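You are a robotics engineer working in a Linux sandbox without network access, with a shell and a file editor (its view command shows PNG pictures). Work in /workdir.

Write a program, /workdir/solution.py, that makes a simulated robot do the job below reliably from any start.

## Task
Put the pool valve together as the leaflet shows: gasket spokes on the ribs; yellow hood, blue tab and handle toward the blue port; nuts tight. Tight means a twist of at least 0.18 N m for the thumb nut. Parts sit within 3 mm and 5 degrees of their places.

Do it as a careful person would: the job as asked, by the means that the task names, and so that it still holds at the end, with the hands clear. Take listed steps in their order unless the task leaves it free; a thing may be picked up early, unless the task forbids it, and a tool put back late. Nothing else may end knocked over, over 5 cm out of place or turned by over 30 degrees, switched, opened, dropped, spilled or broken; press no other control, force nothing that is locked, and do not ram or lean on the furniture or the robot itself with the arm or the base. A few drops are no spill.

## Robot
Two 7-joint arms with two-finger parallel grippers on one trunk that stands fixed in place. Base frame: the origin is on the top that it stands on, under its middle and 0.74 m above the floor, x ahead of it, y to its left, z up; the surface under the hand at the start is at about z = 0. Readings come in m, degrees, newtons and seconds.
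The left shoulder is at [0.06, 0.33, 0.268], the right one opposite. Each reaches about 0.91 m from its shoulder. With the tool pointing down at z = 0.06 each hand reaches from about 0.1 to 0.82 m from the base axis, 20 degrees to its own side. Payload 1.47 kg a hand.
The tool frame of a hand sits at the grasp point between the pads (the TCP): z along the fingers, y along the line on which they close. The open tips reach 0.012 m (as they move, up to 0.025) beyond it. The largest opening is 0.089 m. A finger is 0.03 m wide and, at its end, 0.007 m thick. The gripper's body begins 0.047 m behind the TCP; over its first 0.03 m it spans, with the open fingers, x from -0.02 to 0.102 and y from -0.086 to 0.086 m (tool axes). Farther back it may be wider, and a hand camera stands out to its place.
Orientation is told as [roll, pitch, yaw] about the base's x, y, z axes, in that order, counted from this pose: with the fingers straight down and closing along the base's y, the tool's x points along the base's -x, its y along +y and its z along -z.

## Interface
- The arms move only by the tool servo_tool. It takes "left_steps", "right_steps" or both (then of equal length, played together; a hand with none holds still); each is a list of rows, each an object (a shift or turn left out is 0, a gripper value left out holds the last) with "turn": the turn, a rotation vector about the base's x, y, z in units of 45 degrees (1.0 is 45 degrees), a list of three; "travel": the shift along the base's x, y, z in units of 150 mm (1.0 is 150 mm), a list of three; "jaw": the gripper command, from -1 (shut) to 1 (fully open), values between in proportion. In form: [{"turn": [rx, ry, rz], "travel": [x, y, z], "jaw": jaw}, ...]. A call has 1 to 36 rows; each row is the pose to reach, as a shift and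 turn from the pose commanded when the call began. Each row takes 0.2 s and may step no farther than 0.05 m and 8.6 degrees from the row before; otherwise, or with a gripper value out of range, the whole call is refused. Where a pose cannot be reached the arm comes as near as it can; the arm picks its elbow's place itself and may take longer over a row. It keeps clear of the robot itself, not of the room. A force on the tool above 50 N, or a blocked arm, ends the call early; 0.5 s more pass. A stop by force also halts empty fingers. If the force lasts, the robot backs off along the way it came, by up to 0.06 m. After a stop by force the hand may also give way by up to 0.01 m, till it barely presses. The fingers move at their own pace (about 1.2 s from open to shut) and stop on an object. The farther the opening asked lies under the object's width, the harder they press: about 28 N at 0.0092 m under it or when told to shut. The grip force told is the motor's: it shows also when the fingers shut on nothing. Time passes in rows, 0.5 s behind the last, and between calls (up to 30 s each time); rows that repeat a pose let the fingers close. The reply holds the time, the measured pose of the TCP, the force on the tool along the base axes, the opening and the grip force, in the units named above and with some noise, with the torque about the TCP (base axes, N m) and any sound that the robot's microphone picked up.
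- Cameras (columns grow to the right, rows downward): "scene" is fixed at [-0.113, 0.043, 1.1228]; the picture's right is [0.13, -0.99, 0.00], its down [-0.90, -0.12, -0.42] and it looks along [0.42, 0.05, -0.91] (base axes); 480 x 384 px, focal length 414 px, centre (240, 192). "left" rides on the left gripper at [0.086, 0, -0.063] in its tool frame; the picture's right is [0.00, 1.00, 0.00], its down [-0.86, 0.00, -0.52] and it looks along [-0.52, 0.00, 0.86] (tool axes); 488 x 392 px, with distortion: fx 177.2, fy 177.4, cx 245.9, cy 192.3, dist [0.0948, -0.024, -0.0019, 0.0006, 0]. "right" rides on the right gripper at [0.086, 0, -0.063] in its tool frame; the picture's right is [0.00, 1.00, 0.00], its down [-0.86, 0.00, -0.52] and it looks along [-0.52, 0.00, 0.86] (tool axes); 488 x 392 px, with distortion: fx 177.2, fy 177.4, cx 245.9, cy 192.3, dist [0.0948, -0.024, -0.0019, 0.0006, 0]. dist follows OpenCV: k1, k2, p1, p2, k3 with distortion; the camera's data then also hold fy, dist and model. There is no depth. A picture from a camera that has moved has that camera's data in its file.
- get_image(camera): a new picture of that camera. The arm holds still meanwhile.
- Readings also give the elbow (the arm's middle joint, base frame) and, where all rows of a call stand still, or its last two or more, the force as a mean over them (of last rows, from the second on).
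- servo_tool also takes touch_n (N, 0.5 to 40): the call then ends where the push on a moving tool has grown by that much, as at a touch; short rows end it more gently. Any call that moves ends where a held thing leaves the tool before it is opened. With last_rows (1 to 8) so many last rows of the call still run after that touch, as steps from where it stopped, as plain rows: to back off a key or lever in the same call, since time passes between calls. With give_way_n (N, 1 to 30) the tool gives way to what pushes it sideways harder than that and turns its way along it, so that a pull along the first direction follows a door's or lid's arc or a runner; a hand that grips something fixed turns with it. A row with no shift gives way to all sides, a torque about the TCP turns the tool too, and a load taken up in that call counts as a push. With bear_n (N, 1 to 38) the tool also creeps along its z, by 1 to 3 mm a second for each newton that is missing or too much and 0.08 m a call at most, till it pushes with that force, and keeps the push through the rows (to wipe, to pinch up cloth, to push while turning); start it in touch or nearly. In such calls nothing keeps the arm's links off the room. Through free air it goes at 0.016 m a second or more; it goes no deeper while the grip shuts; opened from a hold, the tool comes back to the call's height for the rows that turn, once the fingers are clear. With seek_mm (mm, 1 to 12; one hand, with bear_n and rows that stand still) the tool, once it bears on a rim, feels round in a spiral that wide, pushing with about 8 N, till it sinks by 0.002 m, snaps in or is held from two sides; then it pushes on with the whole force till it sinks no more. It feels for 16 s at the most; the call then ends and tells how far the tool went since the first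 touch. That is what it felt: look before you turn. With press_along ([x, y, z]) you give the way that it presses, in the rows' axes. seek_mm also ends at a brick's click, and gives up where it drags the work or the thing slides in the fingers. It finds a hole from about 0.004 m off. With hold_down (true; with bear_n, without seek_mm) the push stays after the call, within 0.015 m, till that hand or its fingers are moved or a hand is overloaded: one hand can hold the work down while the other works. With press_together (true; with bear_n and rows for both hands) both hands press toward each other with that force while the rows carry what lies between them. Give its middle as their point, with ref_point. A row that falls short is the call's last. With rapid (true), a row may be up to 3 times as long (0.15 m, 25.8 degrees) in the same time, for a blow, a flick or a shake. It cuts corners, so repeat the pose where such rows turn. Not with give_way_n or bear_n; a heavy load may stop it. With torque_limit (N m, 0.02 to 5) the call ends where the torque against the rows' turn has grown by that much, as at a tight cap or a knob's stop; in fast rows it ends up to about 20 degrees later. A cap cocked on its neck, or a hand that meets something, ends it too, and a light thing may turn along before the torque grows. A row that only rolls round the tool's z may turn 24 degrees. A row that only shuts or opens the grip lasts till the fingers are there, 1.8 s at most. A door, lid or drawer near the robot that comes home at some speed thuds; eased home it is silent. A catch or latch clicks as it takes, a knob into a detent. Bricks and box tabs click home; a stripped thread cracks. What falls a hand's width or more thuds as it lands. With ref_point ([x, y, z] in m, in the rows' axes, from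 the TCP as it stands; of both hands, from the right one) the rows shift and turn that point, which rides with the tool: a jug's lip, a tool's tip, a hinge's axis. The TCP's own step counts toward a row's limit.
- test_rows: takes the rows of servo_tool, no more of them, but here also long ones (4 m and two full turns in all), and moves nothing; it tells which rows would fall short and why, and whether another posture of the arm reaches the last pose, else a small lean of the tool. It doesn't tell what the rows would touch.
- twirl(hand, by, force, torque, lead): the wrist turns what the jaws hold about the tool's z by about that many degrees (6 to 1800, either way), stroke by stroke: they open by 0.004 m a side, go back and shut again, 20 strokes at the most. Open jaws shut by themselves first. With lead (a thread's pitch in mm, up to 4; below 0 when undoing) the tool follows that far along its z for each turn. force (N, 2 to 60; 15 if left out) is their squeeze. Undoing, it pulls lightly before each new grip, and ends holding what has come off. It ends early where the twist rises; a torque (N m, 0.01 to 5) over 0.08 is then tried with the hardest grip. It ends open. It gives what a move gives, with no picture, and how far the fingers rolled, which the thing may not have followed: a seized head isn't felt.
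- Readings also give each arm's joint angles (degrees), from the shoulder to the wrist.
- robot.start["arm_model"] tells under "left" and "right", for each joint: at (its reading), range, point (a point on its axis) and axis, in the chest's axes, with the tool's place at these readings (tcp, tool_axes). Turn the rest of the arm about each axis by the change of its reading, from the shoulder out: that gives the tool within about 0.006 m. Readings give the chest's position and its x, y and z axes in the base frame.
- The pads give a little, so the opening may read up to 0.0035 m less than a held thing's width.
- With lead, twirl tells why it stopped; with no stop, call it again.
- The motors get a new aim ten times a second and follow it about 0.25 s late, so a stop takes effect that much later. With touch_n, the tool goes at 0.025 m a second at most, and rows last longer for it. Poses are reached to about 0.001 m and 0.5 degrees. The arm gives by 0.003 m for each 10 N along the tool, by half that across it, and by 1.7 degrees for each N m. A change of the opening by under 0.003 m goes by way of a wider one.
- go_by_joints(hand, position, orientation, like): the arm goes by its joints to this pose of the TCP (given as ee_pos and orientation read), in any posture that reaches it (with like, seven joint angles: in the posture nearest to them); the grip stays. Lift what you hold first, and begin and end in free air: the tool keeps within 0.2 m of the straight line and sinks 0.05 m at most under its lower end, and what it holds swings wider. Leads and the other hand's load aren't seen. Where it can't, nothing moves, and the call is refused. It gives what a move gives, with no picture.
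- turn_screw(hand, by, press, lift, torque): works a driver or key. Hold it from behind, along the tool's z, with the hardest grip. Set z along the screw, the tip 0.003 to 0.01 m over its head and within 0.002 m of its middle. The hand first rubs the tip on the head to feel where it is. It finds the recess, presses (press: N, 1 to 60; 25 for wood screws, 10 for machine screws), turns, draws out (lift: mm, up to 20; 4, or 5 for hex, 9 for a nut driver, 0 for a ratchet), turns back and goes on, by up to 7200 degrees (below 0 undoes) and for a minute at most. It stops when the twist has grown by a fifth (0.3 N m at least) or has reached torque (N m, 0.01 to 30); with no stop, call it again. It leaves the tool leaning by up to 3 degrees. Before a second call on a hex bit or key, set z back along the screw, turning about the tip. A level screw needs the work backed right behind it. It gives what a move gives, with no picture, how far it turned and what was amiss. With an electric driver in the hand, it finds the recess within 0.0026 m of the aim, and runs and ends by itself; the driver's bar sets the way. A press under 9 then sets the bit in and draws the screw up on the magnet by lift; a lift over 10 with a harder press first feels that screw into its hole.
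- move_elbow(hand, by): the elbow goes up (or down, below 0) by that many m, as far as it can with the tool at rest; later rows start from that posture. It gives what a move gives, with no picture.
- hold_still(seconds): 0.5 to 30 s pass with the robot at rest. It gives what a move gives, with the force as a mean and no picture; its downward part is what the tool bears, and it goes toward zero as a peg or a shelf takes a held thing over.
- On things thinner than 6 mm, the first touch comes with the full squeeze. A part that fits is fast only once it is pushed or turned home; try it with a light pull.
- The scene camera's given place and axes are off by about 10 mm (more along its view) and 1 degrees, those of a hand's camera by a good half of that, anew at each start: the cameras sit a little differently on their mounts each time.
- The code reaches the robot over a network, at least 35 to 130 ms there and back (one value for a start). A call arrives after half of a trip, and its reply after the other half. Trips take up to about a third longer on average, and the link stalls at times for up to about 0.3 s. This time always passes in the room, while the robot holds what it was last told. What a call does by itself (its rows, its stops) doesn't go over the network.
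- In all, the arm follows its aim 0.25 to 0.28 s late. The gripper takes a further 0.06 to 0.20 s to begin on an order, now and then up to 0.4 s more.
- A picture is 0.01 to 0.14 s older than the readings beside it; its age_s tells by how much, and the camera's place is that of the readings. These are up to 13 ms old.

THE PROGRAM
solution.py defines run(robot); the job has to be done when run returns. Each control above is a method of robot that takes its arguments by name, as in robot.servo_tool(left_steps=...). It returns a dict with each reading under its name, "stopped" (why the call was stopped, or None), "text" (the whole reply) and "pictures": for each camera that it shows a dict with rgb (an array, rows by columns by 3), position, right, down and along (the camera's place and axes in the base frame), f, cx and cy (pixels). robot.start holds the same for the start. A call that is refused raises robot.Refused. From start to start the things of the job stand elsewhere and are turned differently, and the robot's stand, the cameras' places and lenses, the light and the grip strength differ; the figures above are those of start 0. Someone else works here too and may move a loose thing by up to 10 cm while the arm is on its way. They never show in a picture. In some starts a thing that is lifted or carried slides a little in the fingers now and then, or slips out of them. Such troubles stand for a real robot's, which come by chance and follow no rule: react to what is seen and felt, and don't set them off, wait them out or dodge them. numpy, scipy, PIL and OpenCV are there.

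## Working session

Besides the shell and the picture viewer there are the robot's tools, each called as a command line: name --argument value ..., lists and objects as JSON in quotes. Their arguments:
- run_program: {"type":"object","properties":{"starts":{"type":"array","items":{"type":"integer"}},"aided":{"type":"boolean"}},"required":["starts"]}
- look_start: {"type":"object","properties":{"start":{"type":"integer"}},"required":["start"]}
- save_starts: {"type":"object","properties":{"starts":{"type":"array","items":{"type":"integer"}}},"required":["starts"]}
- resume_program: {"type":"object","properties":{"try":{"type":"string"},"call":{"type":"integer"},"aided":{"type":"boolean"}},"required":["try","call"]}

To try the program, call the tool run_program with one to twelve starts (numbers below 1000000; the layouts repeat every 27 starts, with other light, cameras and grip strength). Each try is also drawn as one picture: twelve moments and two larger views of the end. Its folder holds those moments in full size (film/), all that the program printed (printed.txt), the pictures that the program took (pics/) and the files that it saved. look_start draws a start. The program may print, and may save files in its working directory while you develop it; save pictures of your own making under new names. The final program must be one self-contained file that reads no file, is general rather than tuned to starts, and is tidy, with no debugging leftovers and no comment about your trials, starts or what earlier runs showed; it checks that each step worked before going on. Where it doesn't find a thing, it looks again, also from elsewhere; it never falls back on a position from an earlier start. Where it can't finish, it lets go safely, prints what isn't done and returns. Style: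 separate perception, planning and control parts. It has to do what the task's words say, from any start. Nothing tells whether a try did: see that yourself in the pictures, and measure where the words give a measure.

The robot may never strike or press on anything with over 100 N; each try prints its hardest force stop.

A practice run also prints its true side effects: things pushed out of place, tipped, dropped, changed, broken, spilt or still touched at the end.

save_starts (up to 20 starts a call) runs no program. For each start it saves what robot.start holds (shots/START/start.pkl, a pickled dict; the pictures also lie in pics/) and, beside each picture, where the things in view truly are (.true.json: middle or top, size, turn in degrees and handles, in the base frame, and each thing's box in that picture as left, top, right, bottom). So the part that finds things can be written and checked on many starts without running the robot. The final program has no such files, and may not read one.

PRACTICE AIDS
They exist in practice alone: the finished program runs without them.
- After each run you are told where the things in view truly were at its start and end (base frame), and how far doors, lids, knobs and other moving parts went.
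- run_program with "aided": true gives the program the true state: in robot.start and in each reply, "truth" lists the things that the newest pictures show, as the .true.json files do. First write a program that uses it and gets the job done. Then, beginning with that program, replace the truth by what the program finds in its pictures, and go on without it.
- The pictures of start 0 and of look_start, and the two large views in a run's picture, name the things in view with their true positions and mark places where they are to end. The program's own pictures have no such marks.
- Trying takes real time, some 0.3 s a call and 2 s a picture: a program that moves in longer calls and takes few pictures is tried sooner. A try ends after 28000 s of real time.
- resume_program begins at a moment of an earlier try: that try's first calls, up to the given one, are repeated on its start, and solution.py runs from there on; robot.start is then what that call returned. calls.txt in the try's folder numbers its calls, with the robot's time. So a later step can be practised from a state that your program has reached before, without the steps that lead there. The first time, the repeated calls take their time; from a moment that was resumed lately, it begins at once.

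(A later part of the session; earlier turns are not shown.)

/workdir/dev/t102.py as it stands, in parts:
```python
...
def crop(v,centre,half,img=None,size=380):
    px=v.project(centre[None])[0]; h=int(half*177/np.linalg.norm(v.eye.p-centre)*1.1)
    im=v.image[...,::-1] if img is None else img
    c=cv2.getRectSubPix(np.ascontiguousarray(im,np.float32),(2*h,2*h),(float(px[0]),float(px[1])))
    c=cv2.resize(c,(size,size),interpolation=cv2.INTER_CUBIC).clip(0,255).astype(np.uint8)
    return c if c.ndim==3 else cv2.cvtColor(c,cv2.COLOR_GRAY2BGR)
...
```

run_program --starts '[263,268,269,270,271,272,273,274,275,276,277,278]'

```text
start 263: the program ran to its end; ended at 989 s after 499 calls; force stops 0; side effects: none; picture: runs/052_start263/film.png
truly, at the start (base frame, m): spoked gasket middle [0.444, 0.313, 0.004], turned -89.0 degrees; valve rotor middle [0.227, 0.399, 0.052], turned -169.0 degrees; thrust washer middle [0.238, 0.253, 0.003], turned 125.0 degrees; valve spring middle [0.464, 0.43, 0.012], turned -68.0 degrees; valve cover middle [0.211, 0.037, 0.021], turned 65.0 degrees; valve handle middle [0.643, -0.171, 0.013], turned 123.0 degrees; handle pin middle [0.512, -0.093, 0.018], turned -111.0 degrees; thumb nut middle [0.413, -0.082, 0.009], turned 63.0 degrees; thumb nut middle [0.399, -0.307, 0.009], turned 147.0 degrees; thumb nut middle [0.274, -0.161, 0.009], turned -128.0 degrees; thumb nut middle [0.13, -0.221, 0.009], turned -55.0 degrees; pin holder middle [0.512, -0.093, 0.009], turned -111.0 degrees; handle rest middle [0.48, 0.026, 0.017], turned -90.0 degrees; leaflet middle [0.634, 0.227, 0.133], turned -88.0 degrees; gasket rest middle [0.34, 0.41, 0.006], turned -90.0 degrees
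truly, at the end (base frame, m): valve rotor middle [0.341, 0.2, 0.097], turned -90.0 degrees; valve cover middle [0.34, 0.191, 0.106], turned -90.0 degrees; valve handle middle [0.341, 0.154, 0.123], turned -90.0 degrees; handle pin middle [0.336, 0.2, 0.139], turned -89.0 degrees; thumb nut middle [0.393, 0.147, 0.101], turned 52.0 degrees; thumb nut middle [0.287, 0.147, 0.101], turned -174.0 degrees; thumb nut middle [0.287, 0.253, 0.101], turned -103.0 degrees; thumb nut middle [0.393, 0.253, 0.101], turned 29.0 degrees; gasket rest middle [0.34, 0.41, 0.006], turned -90.0 degrees; handle rest middle [0.48, 0.026, 0.017], turned -90.0 degrees; leaflet middle [0.634, 0.227, 0.133], turned -88.0 degrees
Setback: the gasket did not go in.
Setback: the fingers missed the washer.
The valve is assembled.

start 268: the program ran to its end; ended at 878 s after 443 calls; force stops 0; side effects: none; picture: runs/052_start268/film.png
truly, at the start (base frame, m): spoked gasket middle [0.482, 0.295, 0.004], turned -81.0 degrees; valve rotor middle [0.174, 0.028, 0.052], turned -63.0 degrees; thrust washer middle [0.479, 0.018, 0.003], turned -91.0 degrees; valve spring middle [0.475, 0.08, 0.012], turned 54.0 degrees; valve cover middle [0.315, -0.228, 0.021], turned -105.0 degrees; valve handle middle [0.518, -0.245, 0.03], turned -86.0 degrees; handle pin middle [0.441, -0.441, 0.018], turned -80.0 degrees; thumb nut middle [0.169, -0.447, 0.009], turned 84.0 degrees; thumb nut middle [0.22, -0.524, 0.009], turned -131.0 degrees; thumb nut middle [0.158, -0.373, 0.009], turned -105.0 degrees; thumb nut middle [0.613, -0.464, 0.009], turned -160.0 degrees; leaflet middle [0.661, -0.022, 0.133], turned -92.0 degrees; handle rest middle [0.515, -0.2, 0.017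], turned -86.0 degrees; gasket rest middle [0.34, 0.16, 0.006], turned -90.0 degrees
truly, at the end (base frame, m): valve rotor middle [0.341, -0.05, 0.097], turned -90.0 degrees; valve cover middle [0.34, -0.058, 0.106], turned -90.0 degrees; valve handle middle [0.341, -0.096, 0.123], turned -90.0 degrees; handle pin middle [0.336, -0.05, 0.138], turned -91.0 degrees; thumb nut middle [0.287, 0.003, 0.101], turned 167.0 degrees; thumb nut middle [0.287, -0.103, 0.101], turned -62.0 degrees; thumb nut middle [0.393, -0.103, 0.101], turned -67.0 degrees; thumb nut middle [0.393, 0.003, 0.101], turned -126.0 degrees; gasket rest middle [0.34, 0.16, 0.006], turned -90.0 degrees; handle rest middle [0.515, -0.2, 0.017], turned -86.0 degrees; leaflet middle [0.661, -0.022, 0.133], turned -92.0 degrees
The valve is assembled.

start 269: the program ran to its end; ended at 1115 s after 599 calls; force stops 0; side effects: none; picture: runs/052_start269/film.png
truly, at the start (base frame, m): spoked gasket middle [0.295, 0.3, 0.016], turned 11.0 degrees; valve rotor middle [0.194, 0.54, 0.052], turned -91.0 degrees; thrust washer middle [0.459, 0.316, 0.003], turned 56.0 degrees; valve spring middle [0.329, 0.481, 0.012], turned 8.0 degrees; valve cover middle [0.312, -0.09, 0.021], turned -176.0 degrees; valve handle middle [0.475, 0.191, 0.013], turned 162.0 degrees; handle pin middle [0.346, -0.333, 0.018], turned -64.0 degrees; thumb nut middle [0.517, -0.166, 0.009], turned -47.0 degrees; thumb nut middle [0.253, -0.342, 0.009], turned 153.0 degrees; thumb nut middle [0.369, -0.231, 0.009], turned -162.0 degrees; thumb nut middle [0.593, -0.17, 0.009], turned 58.0 degrees; handle rest middle [0.48, -0.074, 0.017], turned -90.0 degrees; pin holder middle [0.346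, -0.333, 0.009], turned -64.0 degrees; gasket rest middle [0.34, 0.31, 0.006], turned -90.0 degrees; leaflet middle [0.679, 0.1, 0.133], turned -90.0 degrees
truly, at the end (base frame, m): valve rotor middle [0.34, 0.1, 0.097], turned -90.0 degrees; valve cover middle [0.339, 0.091, 0.106], turned -90.0 degrees; valve handle middle [0.341, 0.054, 0.123], turned -90.0 degrees; handle pin middle [0.335, 0.1, 0.138], turned -91.0 degrees; thumb nut middle [0.393, 0.047, 0.101], turned -41.0 degrees; thumb nut middle [0.287, 0.047, 0.101], turned 41.0 degrees; thumb nut middle [0.287, 0.153, 0.101], turned -157.0 degrees; thumb nut middle [0.393, 0.153, 0.101], turned 64.0 degrees; gasket rest middle [0.34, 0.31, 0.006], turned -90.0 degrees; handle rest middle [0.493, -0.071, 0.017], turned -67.0 degrees; leaflet middle [0.679, 0.1, 0.133], turned -90.0 degrees
Setback: the cover slipped out of the fingers.
Setback: the cover slipped out of the fingers.
Setback: the nut did not go in.
Setback: the nut did not go in.
The valve is assembled.

start 270: the program ran to its end; ended at 976 s after 499 calls; force stops 0; side effects: none; picture: runs/052_start270/film.png
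truly, at the start (base frame, m): spoked gasket middle [0.263, 0.294, 0.016], turned -37.0 degrees; valve rotor middle [0.213, 0.503, 0.052], turned 79.0 degrees; thrust washer middle [0.22, 0.024, 0.003], turned 65.0 degrees; valve spring middle [0.468, 0.414, 0.012], turned 89.0 degrees; valve cover middle [0.236, -0.152, 0.021], turned 110.0 degrees; valve handle middle [0.47, 0.216, 0.013], turned -53.0 degrees; handle pin middle [0.429, -0.166, 0.018], turned -118.0 degrees; thumb nut middle [0.409, -0.441, 0.009], turned -94.0 degrees; thumb nut middle [0.525, -0.242, 0.009], turned 28.0 degrees; thumb nut middle [0.442, -0.358, 0.009], turned 146.0 degrees; thumb nut middle [0.291, -0.344, 0.009], turned -170.0 degrees; handle rest middle [0.48, -0.074, 0.017], turned -90.0 degrees; leaflet middle [0.676, 0.046, 0.133], turned -86.0 degrees; pin holder middle [0.429, -0.166, 0.009], turned -118.0 degrees; gasket rest middle [0.304, 0.317, 0.006], turned -112.0 degrees
truly, at the end (base frame, m): valve rotor middle [0.34, 0.1, 0.097], turned -89.0 degrees; valve cover middle [0.34, 0.092, 0.106], turned -90.0 degrees; valve handle middle [0.342, 0.054, 0.123], turned -89.0 degrees; handle pin middle [0.335, 0.1, 0.139], turned -90.0 degrees; thumb nut middle [0.287, 0.047, 0.101], turned -37.0 degrees; thumb nut middle [0.393, 0.047, 0.101], turned 53.0 degrees; thumb nut middle [0.393, 0.153, 0.101], turned -176.0 degrees; thumb nut middle [0.287, 0.153, 0.101], turned -131.0 degrees; handle rest middle [0.48, -0.074, 0.017], turned -90.0 degrees; gasket rest middle [0.304, 0.317, 0.006], turned -112.0 degrees; leaflet middle [0.676, 0.046, 0.133], turned -86.0 degrees; pin holder middle [0.43, -0.166, 0.009], turned -118.0 degrees
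Setback: the handle did not go in.
The valve is assembled.

start 271: the program ran to its end; ended at 965 s after 488 calls; force stops 0; side effects: none; picture: runs/052_start271/film.png
truly, at the start (base frame, m): spoked gasket middle [0.478, 0.114, 0.004], turned -43.0 degrees; valve rotor middle [0.369, 0.273, 0.055], turned 73.0 degrees; thrust washer middle [0.324, 0.485, 0.003], turned -4.0 degrees; valve spring middle [0.562, 0.316, 0.012], turned 75.0 degrees; valve cover middle [0.195, -0.125, 0.021], turned -102.0 degrees; valve handle middle [0.467, -0.255, 0.013], turned -10.0 degrees; handle pin middle [0.467, -0.371, 0.018], turned -69.0 degrees; thumb nut middle [0.334, -0.488, 0.009], turned -87.0 degrees; thumb nut middle [0.335, -0.37, 0.009], turned -143.0 degrees; thumb nut middle [0.565, -0.349, 0.009], turned 38.0 degrees; thumb nut middle [0.272, -0.348, 0.009], turned 37.0 degrees; handle rest middle [0.48, -0.174, 0.017], turned -90.0 degrees; pin holder middle [0.467, -0.371, 0.009], turned -69.0 degrees; leaflet middle [0.686, -0.05, 0.133], turned -90.0 degrees; gasket rest middle [0.34, 0.21, 0.006], turned -90.0 degrees
truly, at the end (base frame, m): valve rotor middle [0.341, 0.0, 0.097], turned -90.0 degrees; valve cover middle [0.34, -0.009, 0.106], turned -90.0 degrees; valve handle middle [0.341, -0.046, 0.123], turned -90.0 degrees; handle pin middle [0.336, 0.0, 0.138], turned -91.0 degrees; thumb nut middle [0.287, -0.053, 0.101], turned -52.0 degrees; thumb nut middle [0.287, 0.053, 0.101], turned -87.0 degrees; thumb nut middle [0.393, 0.053, 0.101], turned 62.0 degrees; thumb nut middle [0.393, -0.053, 0.101], turned -100.0 degrees; gasket rest middle [0.34, 0.21, 0.006], turned -90.0 degrees; handle rest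 middle [0.48, -0.174, 0.017], turned -90.0 degrees; leaflet middle [0.686, -0.05, 0.133], turned -90.0 degrees
Setback: the spring slipped out of the fingers.
The valve is assembled.

start 272: the program ran to its end; ended at 900 s after 465 calls; force stops 0; side effects: none; picture: runs/052_start272/film.png
truly, at the start (base frame, m): spoked gasket middle [0.177, 0.148, 0.004], turned -147.0 degrees; valve rotor middle [0.233, 0.416, 0.052], turned -131.0 degrees; thrust washer middle [0.52, 0.24, 0.003], turned 132.0 degrees; valve spring middle [0.422, 0.104, 0.012], turned 114.0 degrees; valve cover middle [0.16, -0.135, 0.021], turned -84.0 degrees; valve handle middle [0.414, -0.081, 0.03], turned -113.0 degrees; handle pin middle [0.319, -0.271, 0.018], turned -59.0 degrees; thumb nut middle [0.275, -0.404, 0.009], turned -88.0 degrees; thumb nut middle [0.397, -0.428, 0.009], turned 121.0 degrees; thumb nut middle [0.201, -0.463, 0.009], turned 141.0 degrees; thumb nut middle [0.159, -0.529, 0.009], turned -114.0 degrees; leaflet middle [0.613, -0.044, 0.133], turned -89.0 degrees; handle rest middle [0.432, -0.039, 0.017], turned -113.0 degrees; bud vase middle [0.235, -1.04, 0.029], turned -90.0 degrees
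truly, at the end (base frame, m): valve rotor middle [0.291, 0.0, 0.097], turned -90.0 degrees; valve cover middle [0.291, -0.008, 0.106], turned -90.0 degrees; valve handle middle [0.291, -0.045, 0.123], turned -90.0 degrees; handle pin middle [0.286, 0.001, 0.138], turned -90.0 degrees; thumb nut middle [0.343, -0.053, 0.101], turned -50.0 degrees; thumb nut middle [0.237, 0.053, 0.101], turned -169.0 degrees; thumb nut middle [0.343, 0.053, 0.101], turned -153.0 degrees; thumb nut middle [0.237, -0.053, 0.101], turned -19.0 degrees; handle rest middle [0.432, -0.039, 0.017], turned -113.0 degrees; gasket rest middle [0.29, 0.21, 0.006], turned -90.0 degrees; leaflet middle [0.613, -0.044, 0.133], turned -89.0 degrees; pin holder middle [0.319, -0.271, 0.009], turned -59.0 degrees; rotor rest middle [0.291, 0.334, 0.011], turned -69.0 degrees
The valve is assembled.

start 273: the program ran to its end; ended at 924 s after 483 calls; force stops 0; side effects: none; picture: runs/052_start273/film.png
truly, at the start (base frame, m): spoked gasket middle [0.462, 0.061, 0.004], turned -4.0 degrees; valve rotor middle [0.182, 0.127, 0.052], turned -38.0 degrees; thrust washer middle [0.518, 0.259, 0.003], turned 148.0 degrees; valve spring middle [0.218, -0.021, 0.012], turned 17.0 degrees; valve cover middle [0.305, -0.311, 0.021], turned -107.0 degrees; valve handle middle [0.484, -0.197, 0.03], turned -104.0 degrees; handle pin middle [0.543, -0.468, 0.018], turned -70.0 degrees; thumb nut middle [0.375, -0.584, 0.009], turned 127.0 degrees; thumb nut middle [0.356, -0.476, 0.009], turned -144.0 degrees; thumb nut middle [0.554, -0.57, 0.009], turned -164.0 degrees; thumb nut middle [0.601, -0.323, 0.009], turned -106.0 degrees; pin holder middle [0.543, -0.468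, 0.009], turned -70.0 degrees; gasket rest middle [0.34, 0.11, 0.006], turned -90.0 degrees; handle rest middle [0.495, -0.152, 0.017], turned -104.0 degrees
truly, at the end (base frame, m): valve rotor middle [0.34, -0.1, 0.097], turned -90.0 degrees; valve cover middle [0.339, -0.108, 0.106], turned -90.0 degrees; valve handle middle [0.341, -0.145, 0.123], turned -90.0 degrees; handle pin middle [0.335, -0.1, 0.138], turned -91.0 degrees; thumb nut middle [0.393, -0.047, 0.101], turned 168.0 degrees; thumb nut middle [0.287, -0.047, 0.101], turned -89.0 degrees; thumb nut middle [0.287, -0.153, 0.101], turned -132.0 degrees; thumb nut middle [0.393, -0.153, 0.101], turned 28.0 degrees; handle rest middle [0.495, -0.152, 0.017], turned -104.0 degrees; gasket rest middle [0.34, 0.11, 0.006], turned -90.0 degrees; leaflet middle [0.661, -0.061, 0.133], turned -96.0 degrees; rotor rest middle [0.231, 0.229, 0.011], turned -79.0 degrees
Setback: the handle did not go in.
The valve is assembled.

start 274: the program ran to its end; ended at 1458 s after 698 calls; force stops 3, the hardest at 67 N; side effects: valve gasket rest was pushed out of place; valve rotor rest was pushed out of place; picture: runs/052_start274/film.png
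truly, at the start (base frame, m): spoked gasket middle [0.524, 0.625, 0.004], turned -18.0 degrees; valve rotor middle [0.392, 0.405, 0.053], turned 172.0 degrees; thrust washer middle [0.399, 0.53, 0.003], turned -70.0 degrees; valve spring middle [0.091, 0.43, 0.012], turned -18.0 degrees; valve cover middle [0.185, -0.007, 0.021], turned -63.0 degrees; valve handle middle [0.472, 0.215, 0.013], turned 108.0 degrees; handle pin middle [0.37, -0.038, 0.018], turned -120.0 degrees; thumb nut middle [0.29, -0.267, 0.009], turned -41.0 degrees; thumb nut middle [0.144, -0.192, 0.009], turned 107.0 degrees; thumb nut middle [0.32, -0.188, 0.009], turned 40.0 degrees; thumb nut middle [0.248, -0.168, 0.009], turned 127.0 degrees; handle rest middle [0.43, 0.076, 0.017], turned -90.0 degrees; pin holder middle [0.37, -0.038, 0.009], turned -120.0 degrees; gasket rest middle [0.29, 0.46, 0.006], turned -90.0 degrees; rotor rest middle [0.29, 0.61, 0.011], turned -90.0 degrees; leaflet middle [0.606, 0.254, 0.133], turned -84.0 degrees
truly, at the end (base frame, m): valve rotor middle [0.291, 0.25, 0.097], turned -90.0 degrees; valve cover middle [0.29, 0.242, 0.106], turned -90.0 degrees; valve handle middle [0.291, 0.205, 0.123], turned -90.0 degrees; handle pin middle [0.286, 0.251, 0.138], turned -90.0 degrees; thumb nut middle [0.237, 0.197, 0.101], turned -40.0 degrees; thumb nut middle [0.343, 0.303, 0.101], turned 23.0 degrees; thumb nut middle [0.237, 0.303, 0.101], turned 82.0 degrees; thumb nut middle [0.343, 0.197, 0.101], turned 158.0 degrees; gasket rest middle [0.267, 0.388, 0.006], turned -102.0 degrees; handle rest middle [0.43, 0.076, 0.017], turned -90.0 degrees; leaflet middle [0.563, 0.43, 0.133], turned 48.0 degrees; rotor rest middle [0.257, 0.537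, 0.011], turned -142.0 degrees; pin holder middle [0.371, -0.039, 0.009], turned -120.0 degrees
Setback: the fingers missed the washer.
Setback: there is no way to take the handle as it seems to lie.
Setback: there is no way to take the handle as it seems to lie.
Setback: there is no way to take the handle as it seems to lie.
Setback: there is no way to take the handle as it seems to lie.
Setback: the handle is not held as planned.
The valve is assembled.

start 275: the program ran to its end; ended at 1106 s after 517 calls; force stops 0; side effects: none; picture: runs/052_start275/film.png
truly, at the start (base frame, m): spoked gasket middle [0.388, 0.387, 0.007], turned -84.0 degrees; valve rotor middle [0.154, 0.617, 0.054], turned 177.0 degrees; thrust washer middle [0.332, 0.399, 0.003], turned 76.0 degrees; valve spring middle [0.429, 0.548, 0.012], turned 90.0 degrees; valve cover middle [0.22, -0.018, 0.021], turned -85.0 degrees; valve handle middle [0.387, 0.128, 0.013], turned 141.0 degrees; handle pin middle [0.452, -0.113, 0.018], turned -104.0 degrees; thumb nut middle [0.074, -0.229, 0.009], turned -8.0 degrees; thumb nut middle [0.223, -0.338, 0.009], turned 129.0 degrees; thumb nut middle [0.461, -0.176, 0.009], turned 97.0 degrees; thumb nut middle [0.06, -0.131, 0.009], turned -70.0 degrees; handle rest middle [0.38, 0.026, 0.017], turned -90.0 degrees; pin holder middle [0.452, -0.113, 0.009], turned -104.0 degrees; leaflet middle [0.578, 0.191, 0.133], turned -91.0 degrees; gasket rest middle [0.24, 0.41, 0.006], turned -90.0 degrees
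truly, at the end (base frame, m): valve rotor middle [0.241, 0.2, 0.097], turned -90.0 degrees; valve cover middle [0.24, 0.192, 0.106], turned -90.0 degrees; valve handle middle [0.242, 0.154, 0.123], turned -90.0 degrees; handle pin middle [0.236, 0.2, 0.139], turned -86.0 degrees; thumb nut middle [0.293, 0.253, 0.101], turned -136.0 degrees; thumb nut middle [0.187, 0.147, 0.101], turned 117.0 degrees; thumb nut middle [0.293, 0.147, 0.101], turned 88.0 degrees; thumb nut middle [0.187, 0.253, 0.101], turned -137.0 degrees; gasket rest middle [0.24, 0.41, 0.006], turned -90.0 degrees; handle rest middle [0.38, 0.026, 0.017], turned -90.0 degrees; leaflet middle [0.578, 0.191, 0.133], turned -91.0 degrees
Setback: the pin did not go in.
The valve is assembled.

start 276: the program ran to its end; ended at 995 s after 497 calls; force stops 0; side effects: none; picture: runs/052_start276/film.png
truly, at the start (base frame, m): spoked gasket middle [0.316, 0.308, 0.015], turned 35.0 degrees; valve rotor middle [0.531, 0.458, 0.052], turned -117.0 degrees; thrust washer middle [0.503, 0.318, 0.003], turned -159.0 degrees; valve spring middle [0.284, 0.555, 0.012], turned -94.0 degrees; valve cover middle [0.23, -0.099, 0.021], turned 78.0 degrees; valve handle middle [0.484, 0.099, 0.013], turned 96.0 degrees; handle pin middle [0.42, -0.188, 0.018], turned -109.0 degrees; thumb nut middle [0.517, -0.222, 0.009], turned 18.0 degrees; thumb nut middle [0.327, -0.306, 0.009], turned -105.0 degrees; thumb nut middle [0.26, -0.259, 0.009], turned 128.0 degrees; thumb nut middle [0.227, -0.379, 0.009], turned -140.0 degrees; leaflet middle [0.667, 0.164, 0.133], turned -82.0 degrees; pin holder middle [0.42, -0.188, 0.009], turned -109.0 degrees; handle rest middle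 [0.48, -0.074, 0.017], turned -90.0 degrees; gasket rest middle [0.289, 0.341, 0.006], turned -86.0 degrees; rotor rest middle [0.34, 0.46, 0.011], turned -90.0 degrees
truly, at the end (base frame, m): valve rotor middle [0.341, 0.1, 0.097], turned -90.0 degrees; valve cover middle [0.341, 0.092, 0.106], turned -90.0 degrees; valve handle middle [0.341, 0.054, 0.123], turned -90.0 degrees; handle pin middle [0.336, 0.1, 0.139], turned -90.0 degrees; thumb nut middle [0.393, 0.047, 0.101], turned 42.0 degrees; thumb nut middle [0.393, 0.153, 0.101], turned -81.0 degrees; thumb nut middle [0.287, 0.153, 0.101], turned 60.0 degrees; thumb nut middle [0.287, 0.047, 0.101], turned -87.0 degrees; handle rest middle [0.48, -0.074, 0.017], turned -90.0 degrees; gasket rest middle [0.289, 0.341, 0.006], turned -86.0 degrees; leaflet middle [0.667, 0.164, 0.133], turned -82.0 degrees; pin holder middle [0.42, -0.188, 0.009], turned -109.0 degrees
Setback: the fingers missed the cover.
The valve is assembled.

start 277: the program ran to its end; ended at 1130 s after 607 calls; force stops 0; side effects: none; picture: runs/052_start277/film.png
truly, at the start (base frame, m): spoked gasket middle [0.433, 0.044, 0.011], turned -76.0 degrees; valve rotor middle [0.514, 0.31, 0.052], turned -52.0 degrees; thrust washer middle [0.099, 0.073, 0.003], turned 120.0 degrees; valve spring middle [0.463, -0.069, 0.012], turned -39.0 degrees; valve cover middle [0.275, -0.343, 0.021], turned 92.0 degrees; valve handle middle [0.193, 0.011, 0.013], turned -98.0 degrees; handle pin middle [0.466, -0.513, 0.018], turned -111.0 degrees; thumb nut middle [0.36, -0.478, 0.009], turned 23.0 degrees; thumb nut middle [0.172, -0.514, 0.009], turned 123.0 degrees; thumb nut middle [0.415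, -0.61, 0.009], turned 57.0 degrees; thumb nut middle [0.576, -0.355, 0.009], turned -152.0 degrees; pin holder middle [0.466, -0.513, 0.009], turned -111.0 degrees; leaflet middle [0.686, -0.101, 0.133], turned -90.0 degrees; handle rest middle [0.48, -0.274, 0.017], turned -90.0 degrees; gasket rest middle [0.34, 0.11, 0.006], turned -90.0 degrees
truly, at the end (base frame, m): valve rotor middle [0.341, -0.1, 0.097], turned -91.0 degrees; valve cover middle [0.34, -0.107, 0.106], turned -90.0 degrees; valve handle middle [0.341, -0.146, 0.123], turned -91.0 degrees; handle pin middle [0.336, -0.1, 0.138], turned -75.0 degrees; thumb nut middle [0.287, -0.047, 0.101], turned 77.0 degrees; thumb nut middle [0.393, -0.047, 0.101], turned -153.0 degrees; thumb nut middle [0.287, -0.153, 0.101], turned 112.0 degrees; thumb nut middle [0.393, -0.153, 0.101], turned -153.0 degrees; gasket rest middle [0.34, 0.11, 0.006], turned -90.0 degrees; handle rest middle [0.48, -0.274, 0.017], turned -90.0 degrees; leaflet middle [0.686, -0.101, 0.133], turned -90.0 degrees
Setback: the rotor did not go in.
Setback: the nut did not go in.
Setback: the pin slipped out of the fingers.
Setback: there is no way to take the pin as it seems to lie.
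The valve is assembled.

start 278: the program ran to its end; ended at 889 s after 443 calls; force stops 0; side effects: none; picture: runs/052_start278/film.png
truly, at the start (base frame, m): spoked gasket middle [0.346, 0.283, 0.016], turned 45.0 degrees; valve rotor middle [0.517, 0.468, 0.052], turned 72.0 degrees; thrust washer middle [0.236, 0.308, 0.003], turned 169.0 degrees; valve spring middle [0.475, 0.109, 0.012], turned -61.0 degrees; valve cover middle [0.337, -0.121, 0.021], turned 89.0 degrees; valve handle middle [0.52, -0.153, 0.013], turned 174.0 degrees; handle pin middle [0.485, -0.252, 0.018], turned -69.0 degrees; thumb nut middle [0.183, 0.131, 0.009], turned -76.0 degrees; thumb nut middle [0.562, -0.262, 0.009], turned -112.0 degrees; thumb nut middle [0.46, 0.03, 0.009], turned -96.0 degrees; thumb nut middle [0.142, -0.158, 0.009], turned 7.0 degrees; gasket rest middle [0.385, 0.296, 0.006], turned -72.0 degrees; handle rest middle [0.48, -0.074, 0.017], turned -90.0 degrees; leaflet middle [0.681, 0.11, 0.133], turned -91.0 degrees; pin holder middle [0.485, -0.252, 0.009], turned -69.0 degrees; rotor rest middle [0.34, 0.46, 0.011], turned -90.0 degrees
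truly, at the end (base frame, m): valve rotor middle [0.34, 0.1, 0.097], turned -91.0 degrees; valve cover middle [0.339, 0.091, 0.106], turned -90.0 degrees; valve handle middle [0.34, 0.054, 0.123], turned -91.0 degrees; handle pin middle [0.335, 0.1, 0.139], turned -90.0 degrees; thumb nut middle [0.287, 0.153, 0.101], turned -98.0 degrees; thumb nut middle [0.287, 0.047, 0.101], turned -87.0 degrees; thumb nut middle [0.393, 0.047, 0.101], turned -126.0 degrees; thumb nut middle [0.393, 0.153, 0.101], turned -92.0 degrees; gasket rest middle [0.385, 0.296, 0.006], turned -73.0 degrees; handle rest middle [0.48, -0.074, 0.017], turned -90.0 degrees; leaflet middle [0.681, 0.11, 0.133], turned -91.0 degrees
The valve is assembled.
```

```bash
cd /workdir; cmp solution.py cand_v5.py && echo same; cp cand_v5.py final_v5.py; ls runs/052_start277/pics | tail -6; ls runs/052_start275/pics | tail -4
```

```text
same
645_left.json
645_left.png
660_left.json
660_left.png
663_left.json
663_left.png
565_left.json
565_left.png
570_left.json
570_left.png
```

View /workdir/runs/052_start274/film.png

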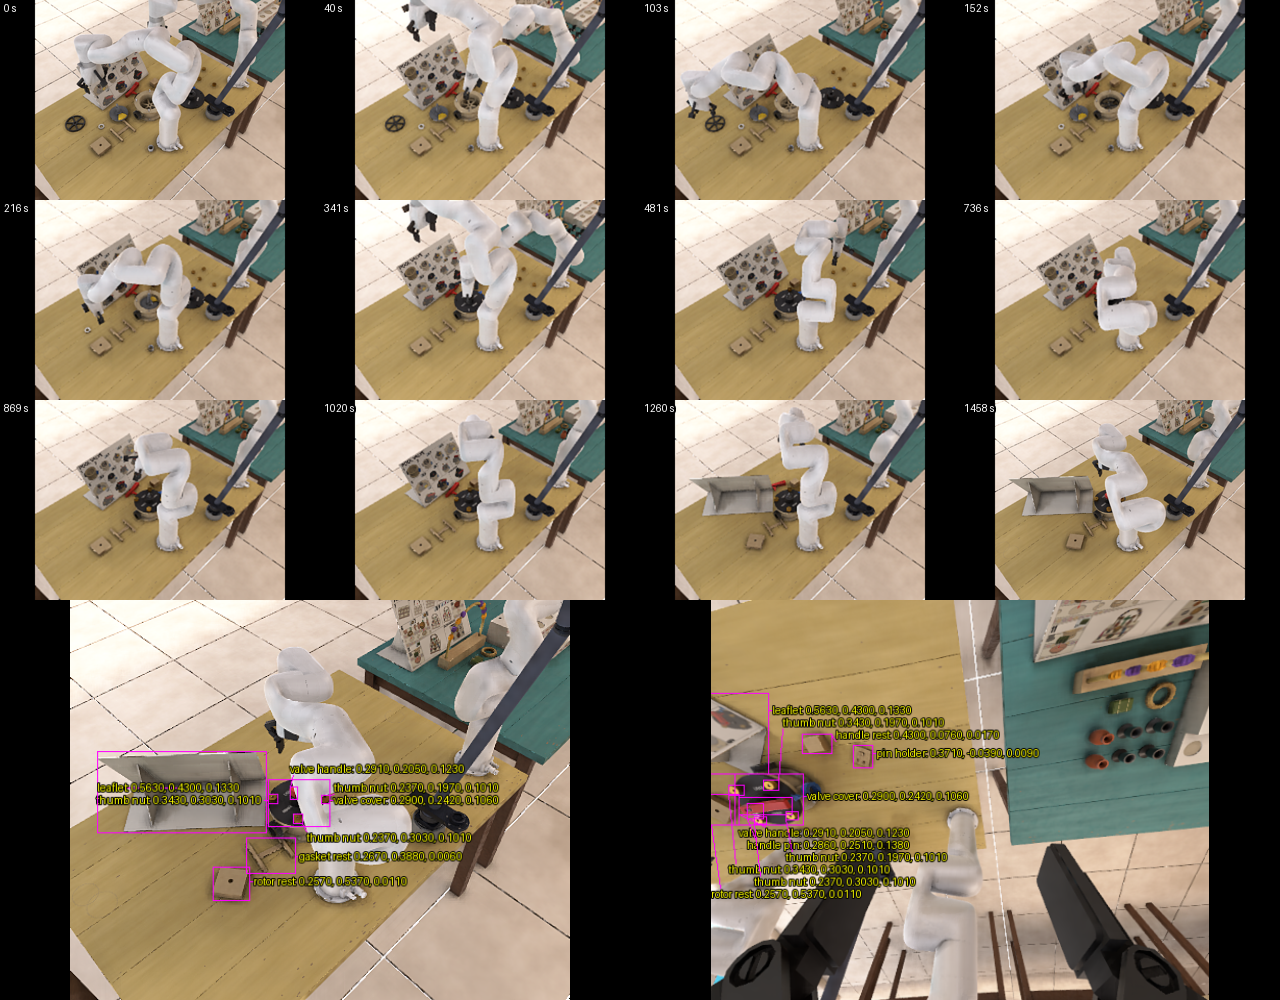

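View /workdir/runs/052_start277/film.png

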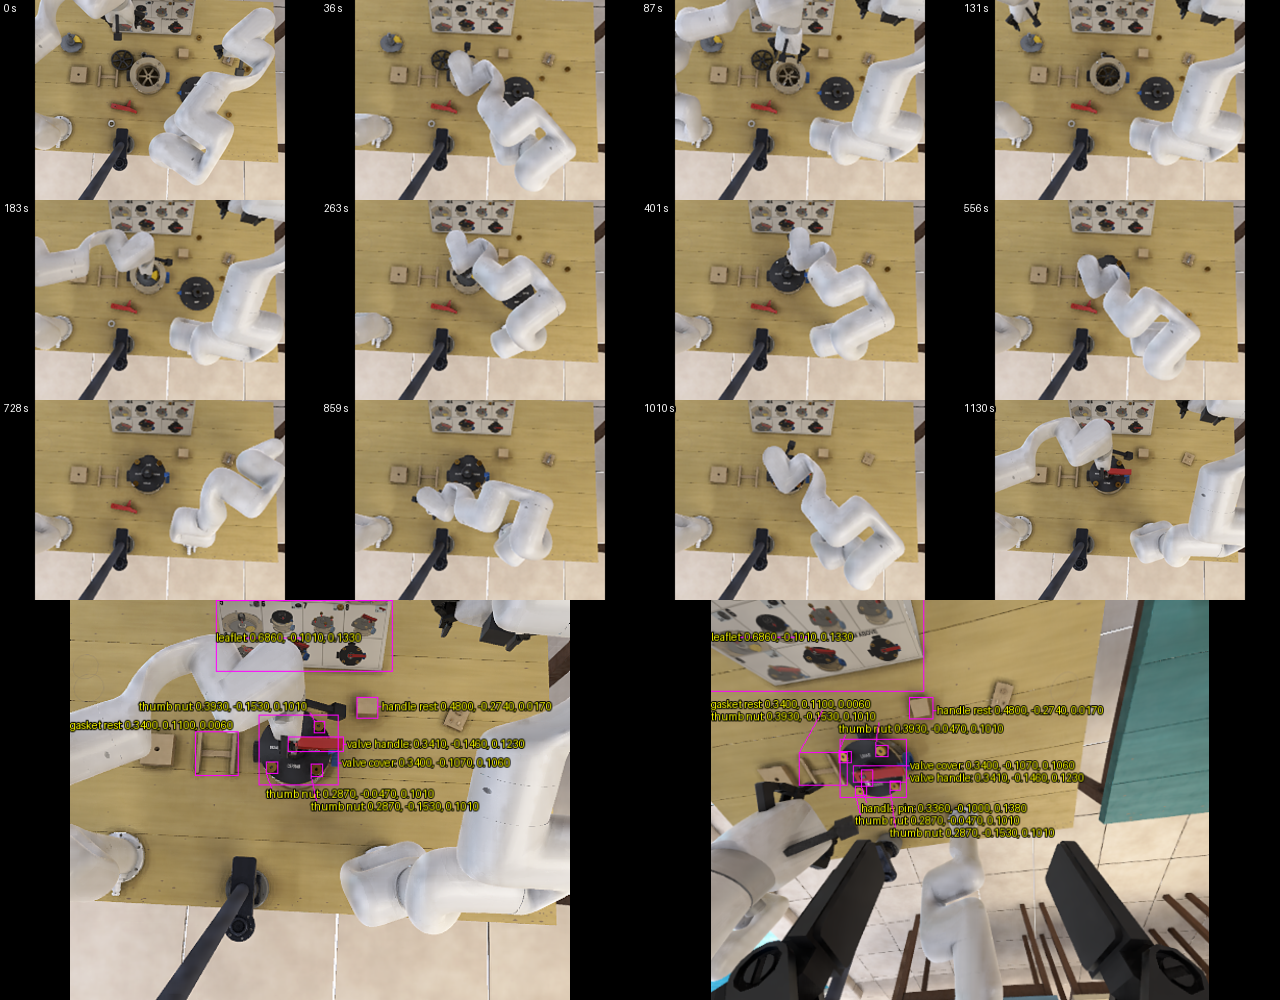

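```bash
cd /workdir; python3 -c "
from PIL import Image
fs=['runs/052_start277/pics/660_left.png','runs/052_start277/pics/663_left.png','runs/052_start275/pics/565_left.png','runs/052_start275/pics/570_left.png']
o=Image.new('RGB',(1440,1080))
for i,f in enumerate(fs):
    o.paste(Image.open(f).convert('RGB').crop((124,110,364,290)).resize((720,540),Image.LANCZOS),(720*(i%2),540*(i//2)))
o.save('pin_check_052.png')"
```

```text
(no output)
```

View /workdir/pin_check_052.png

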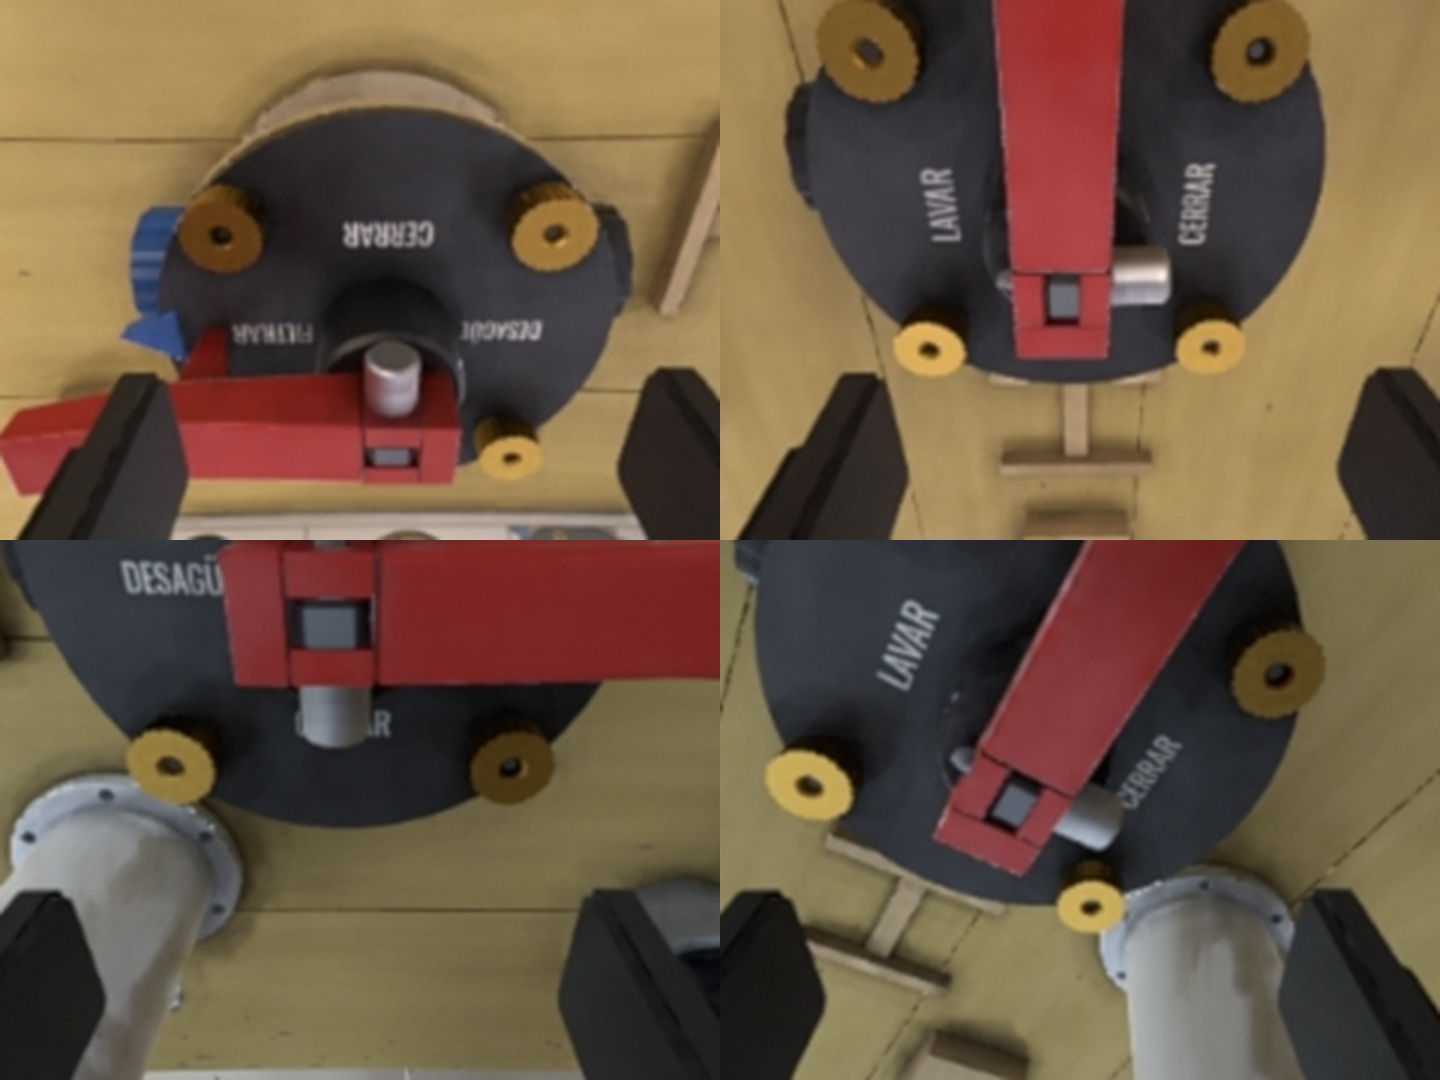

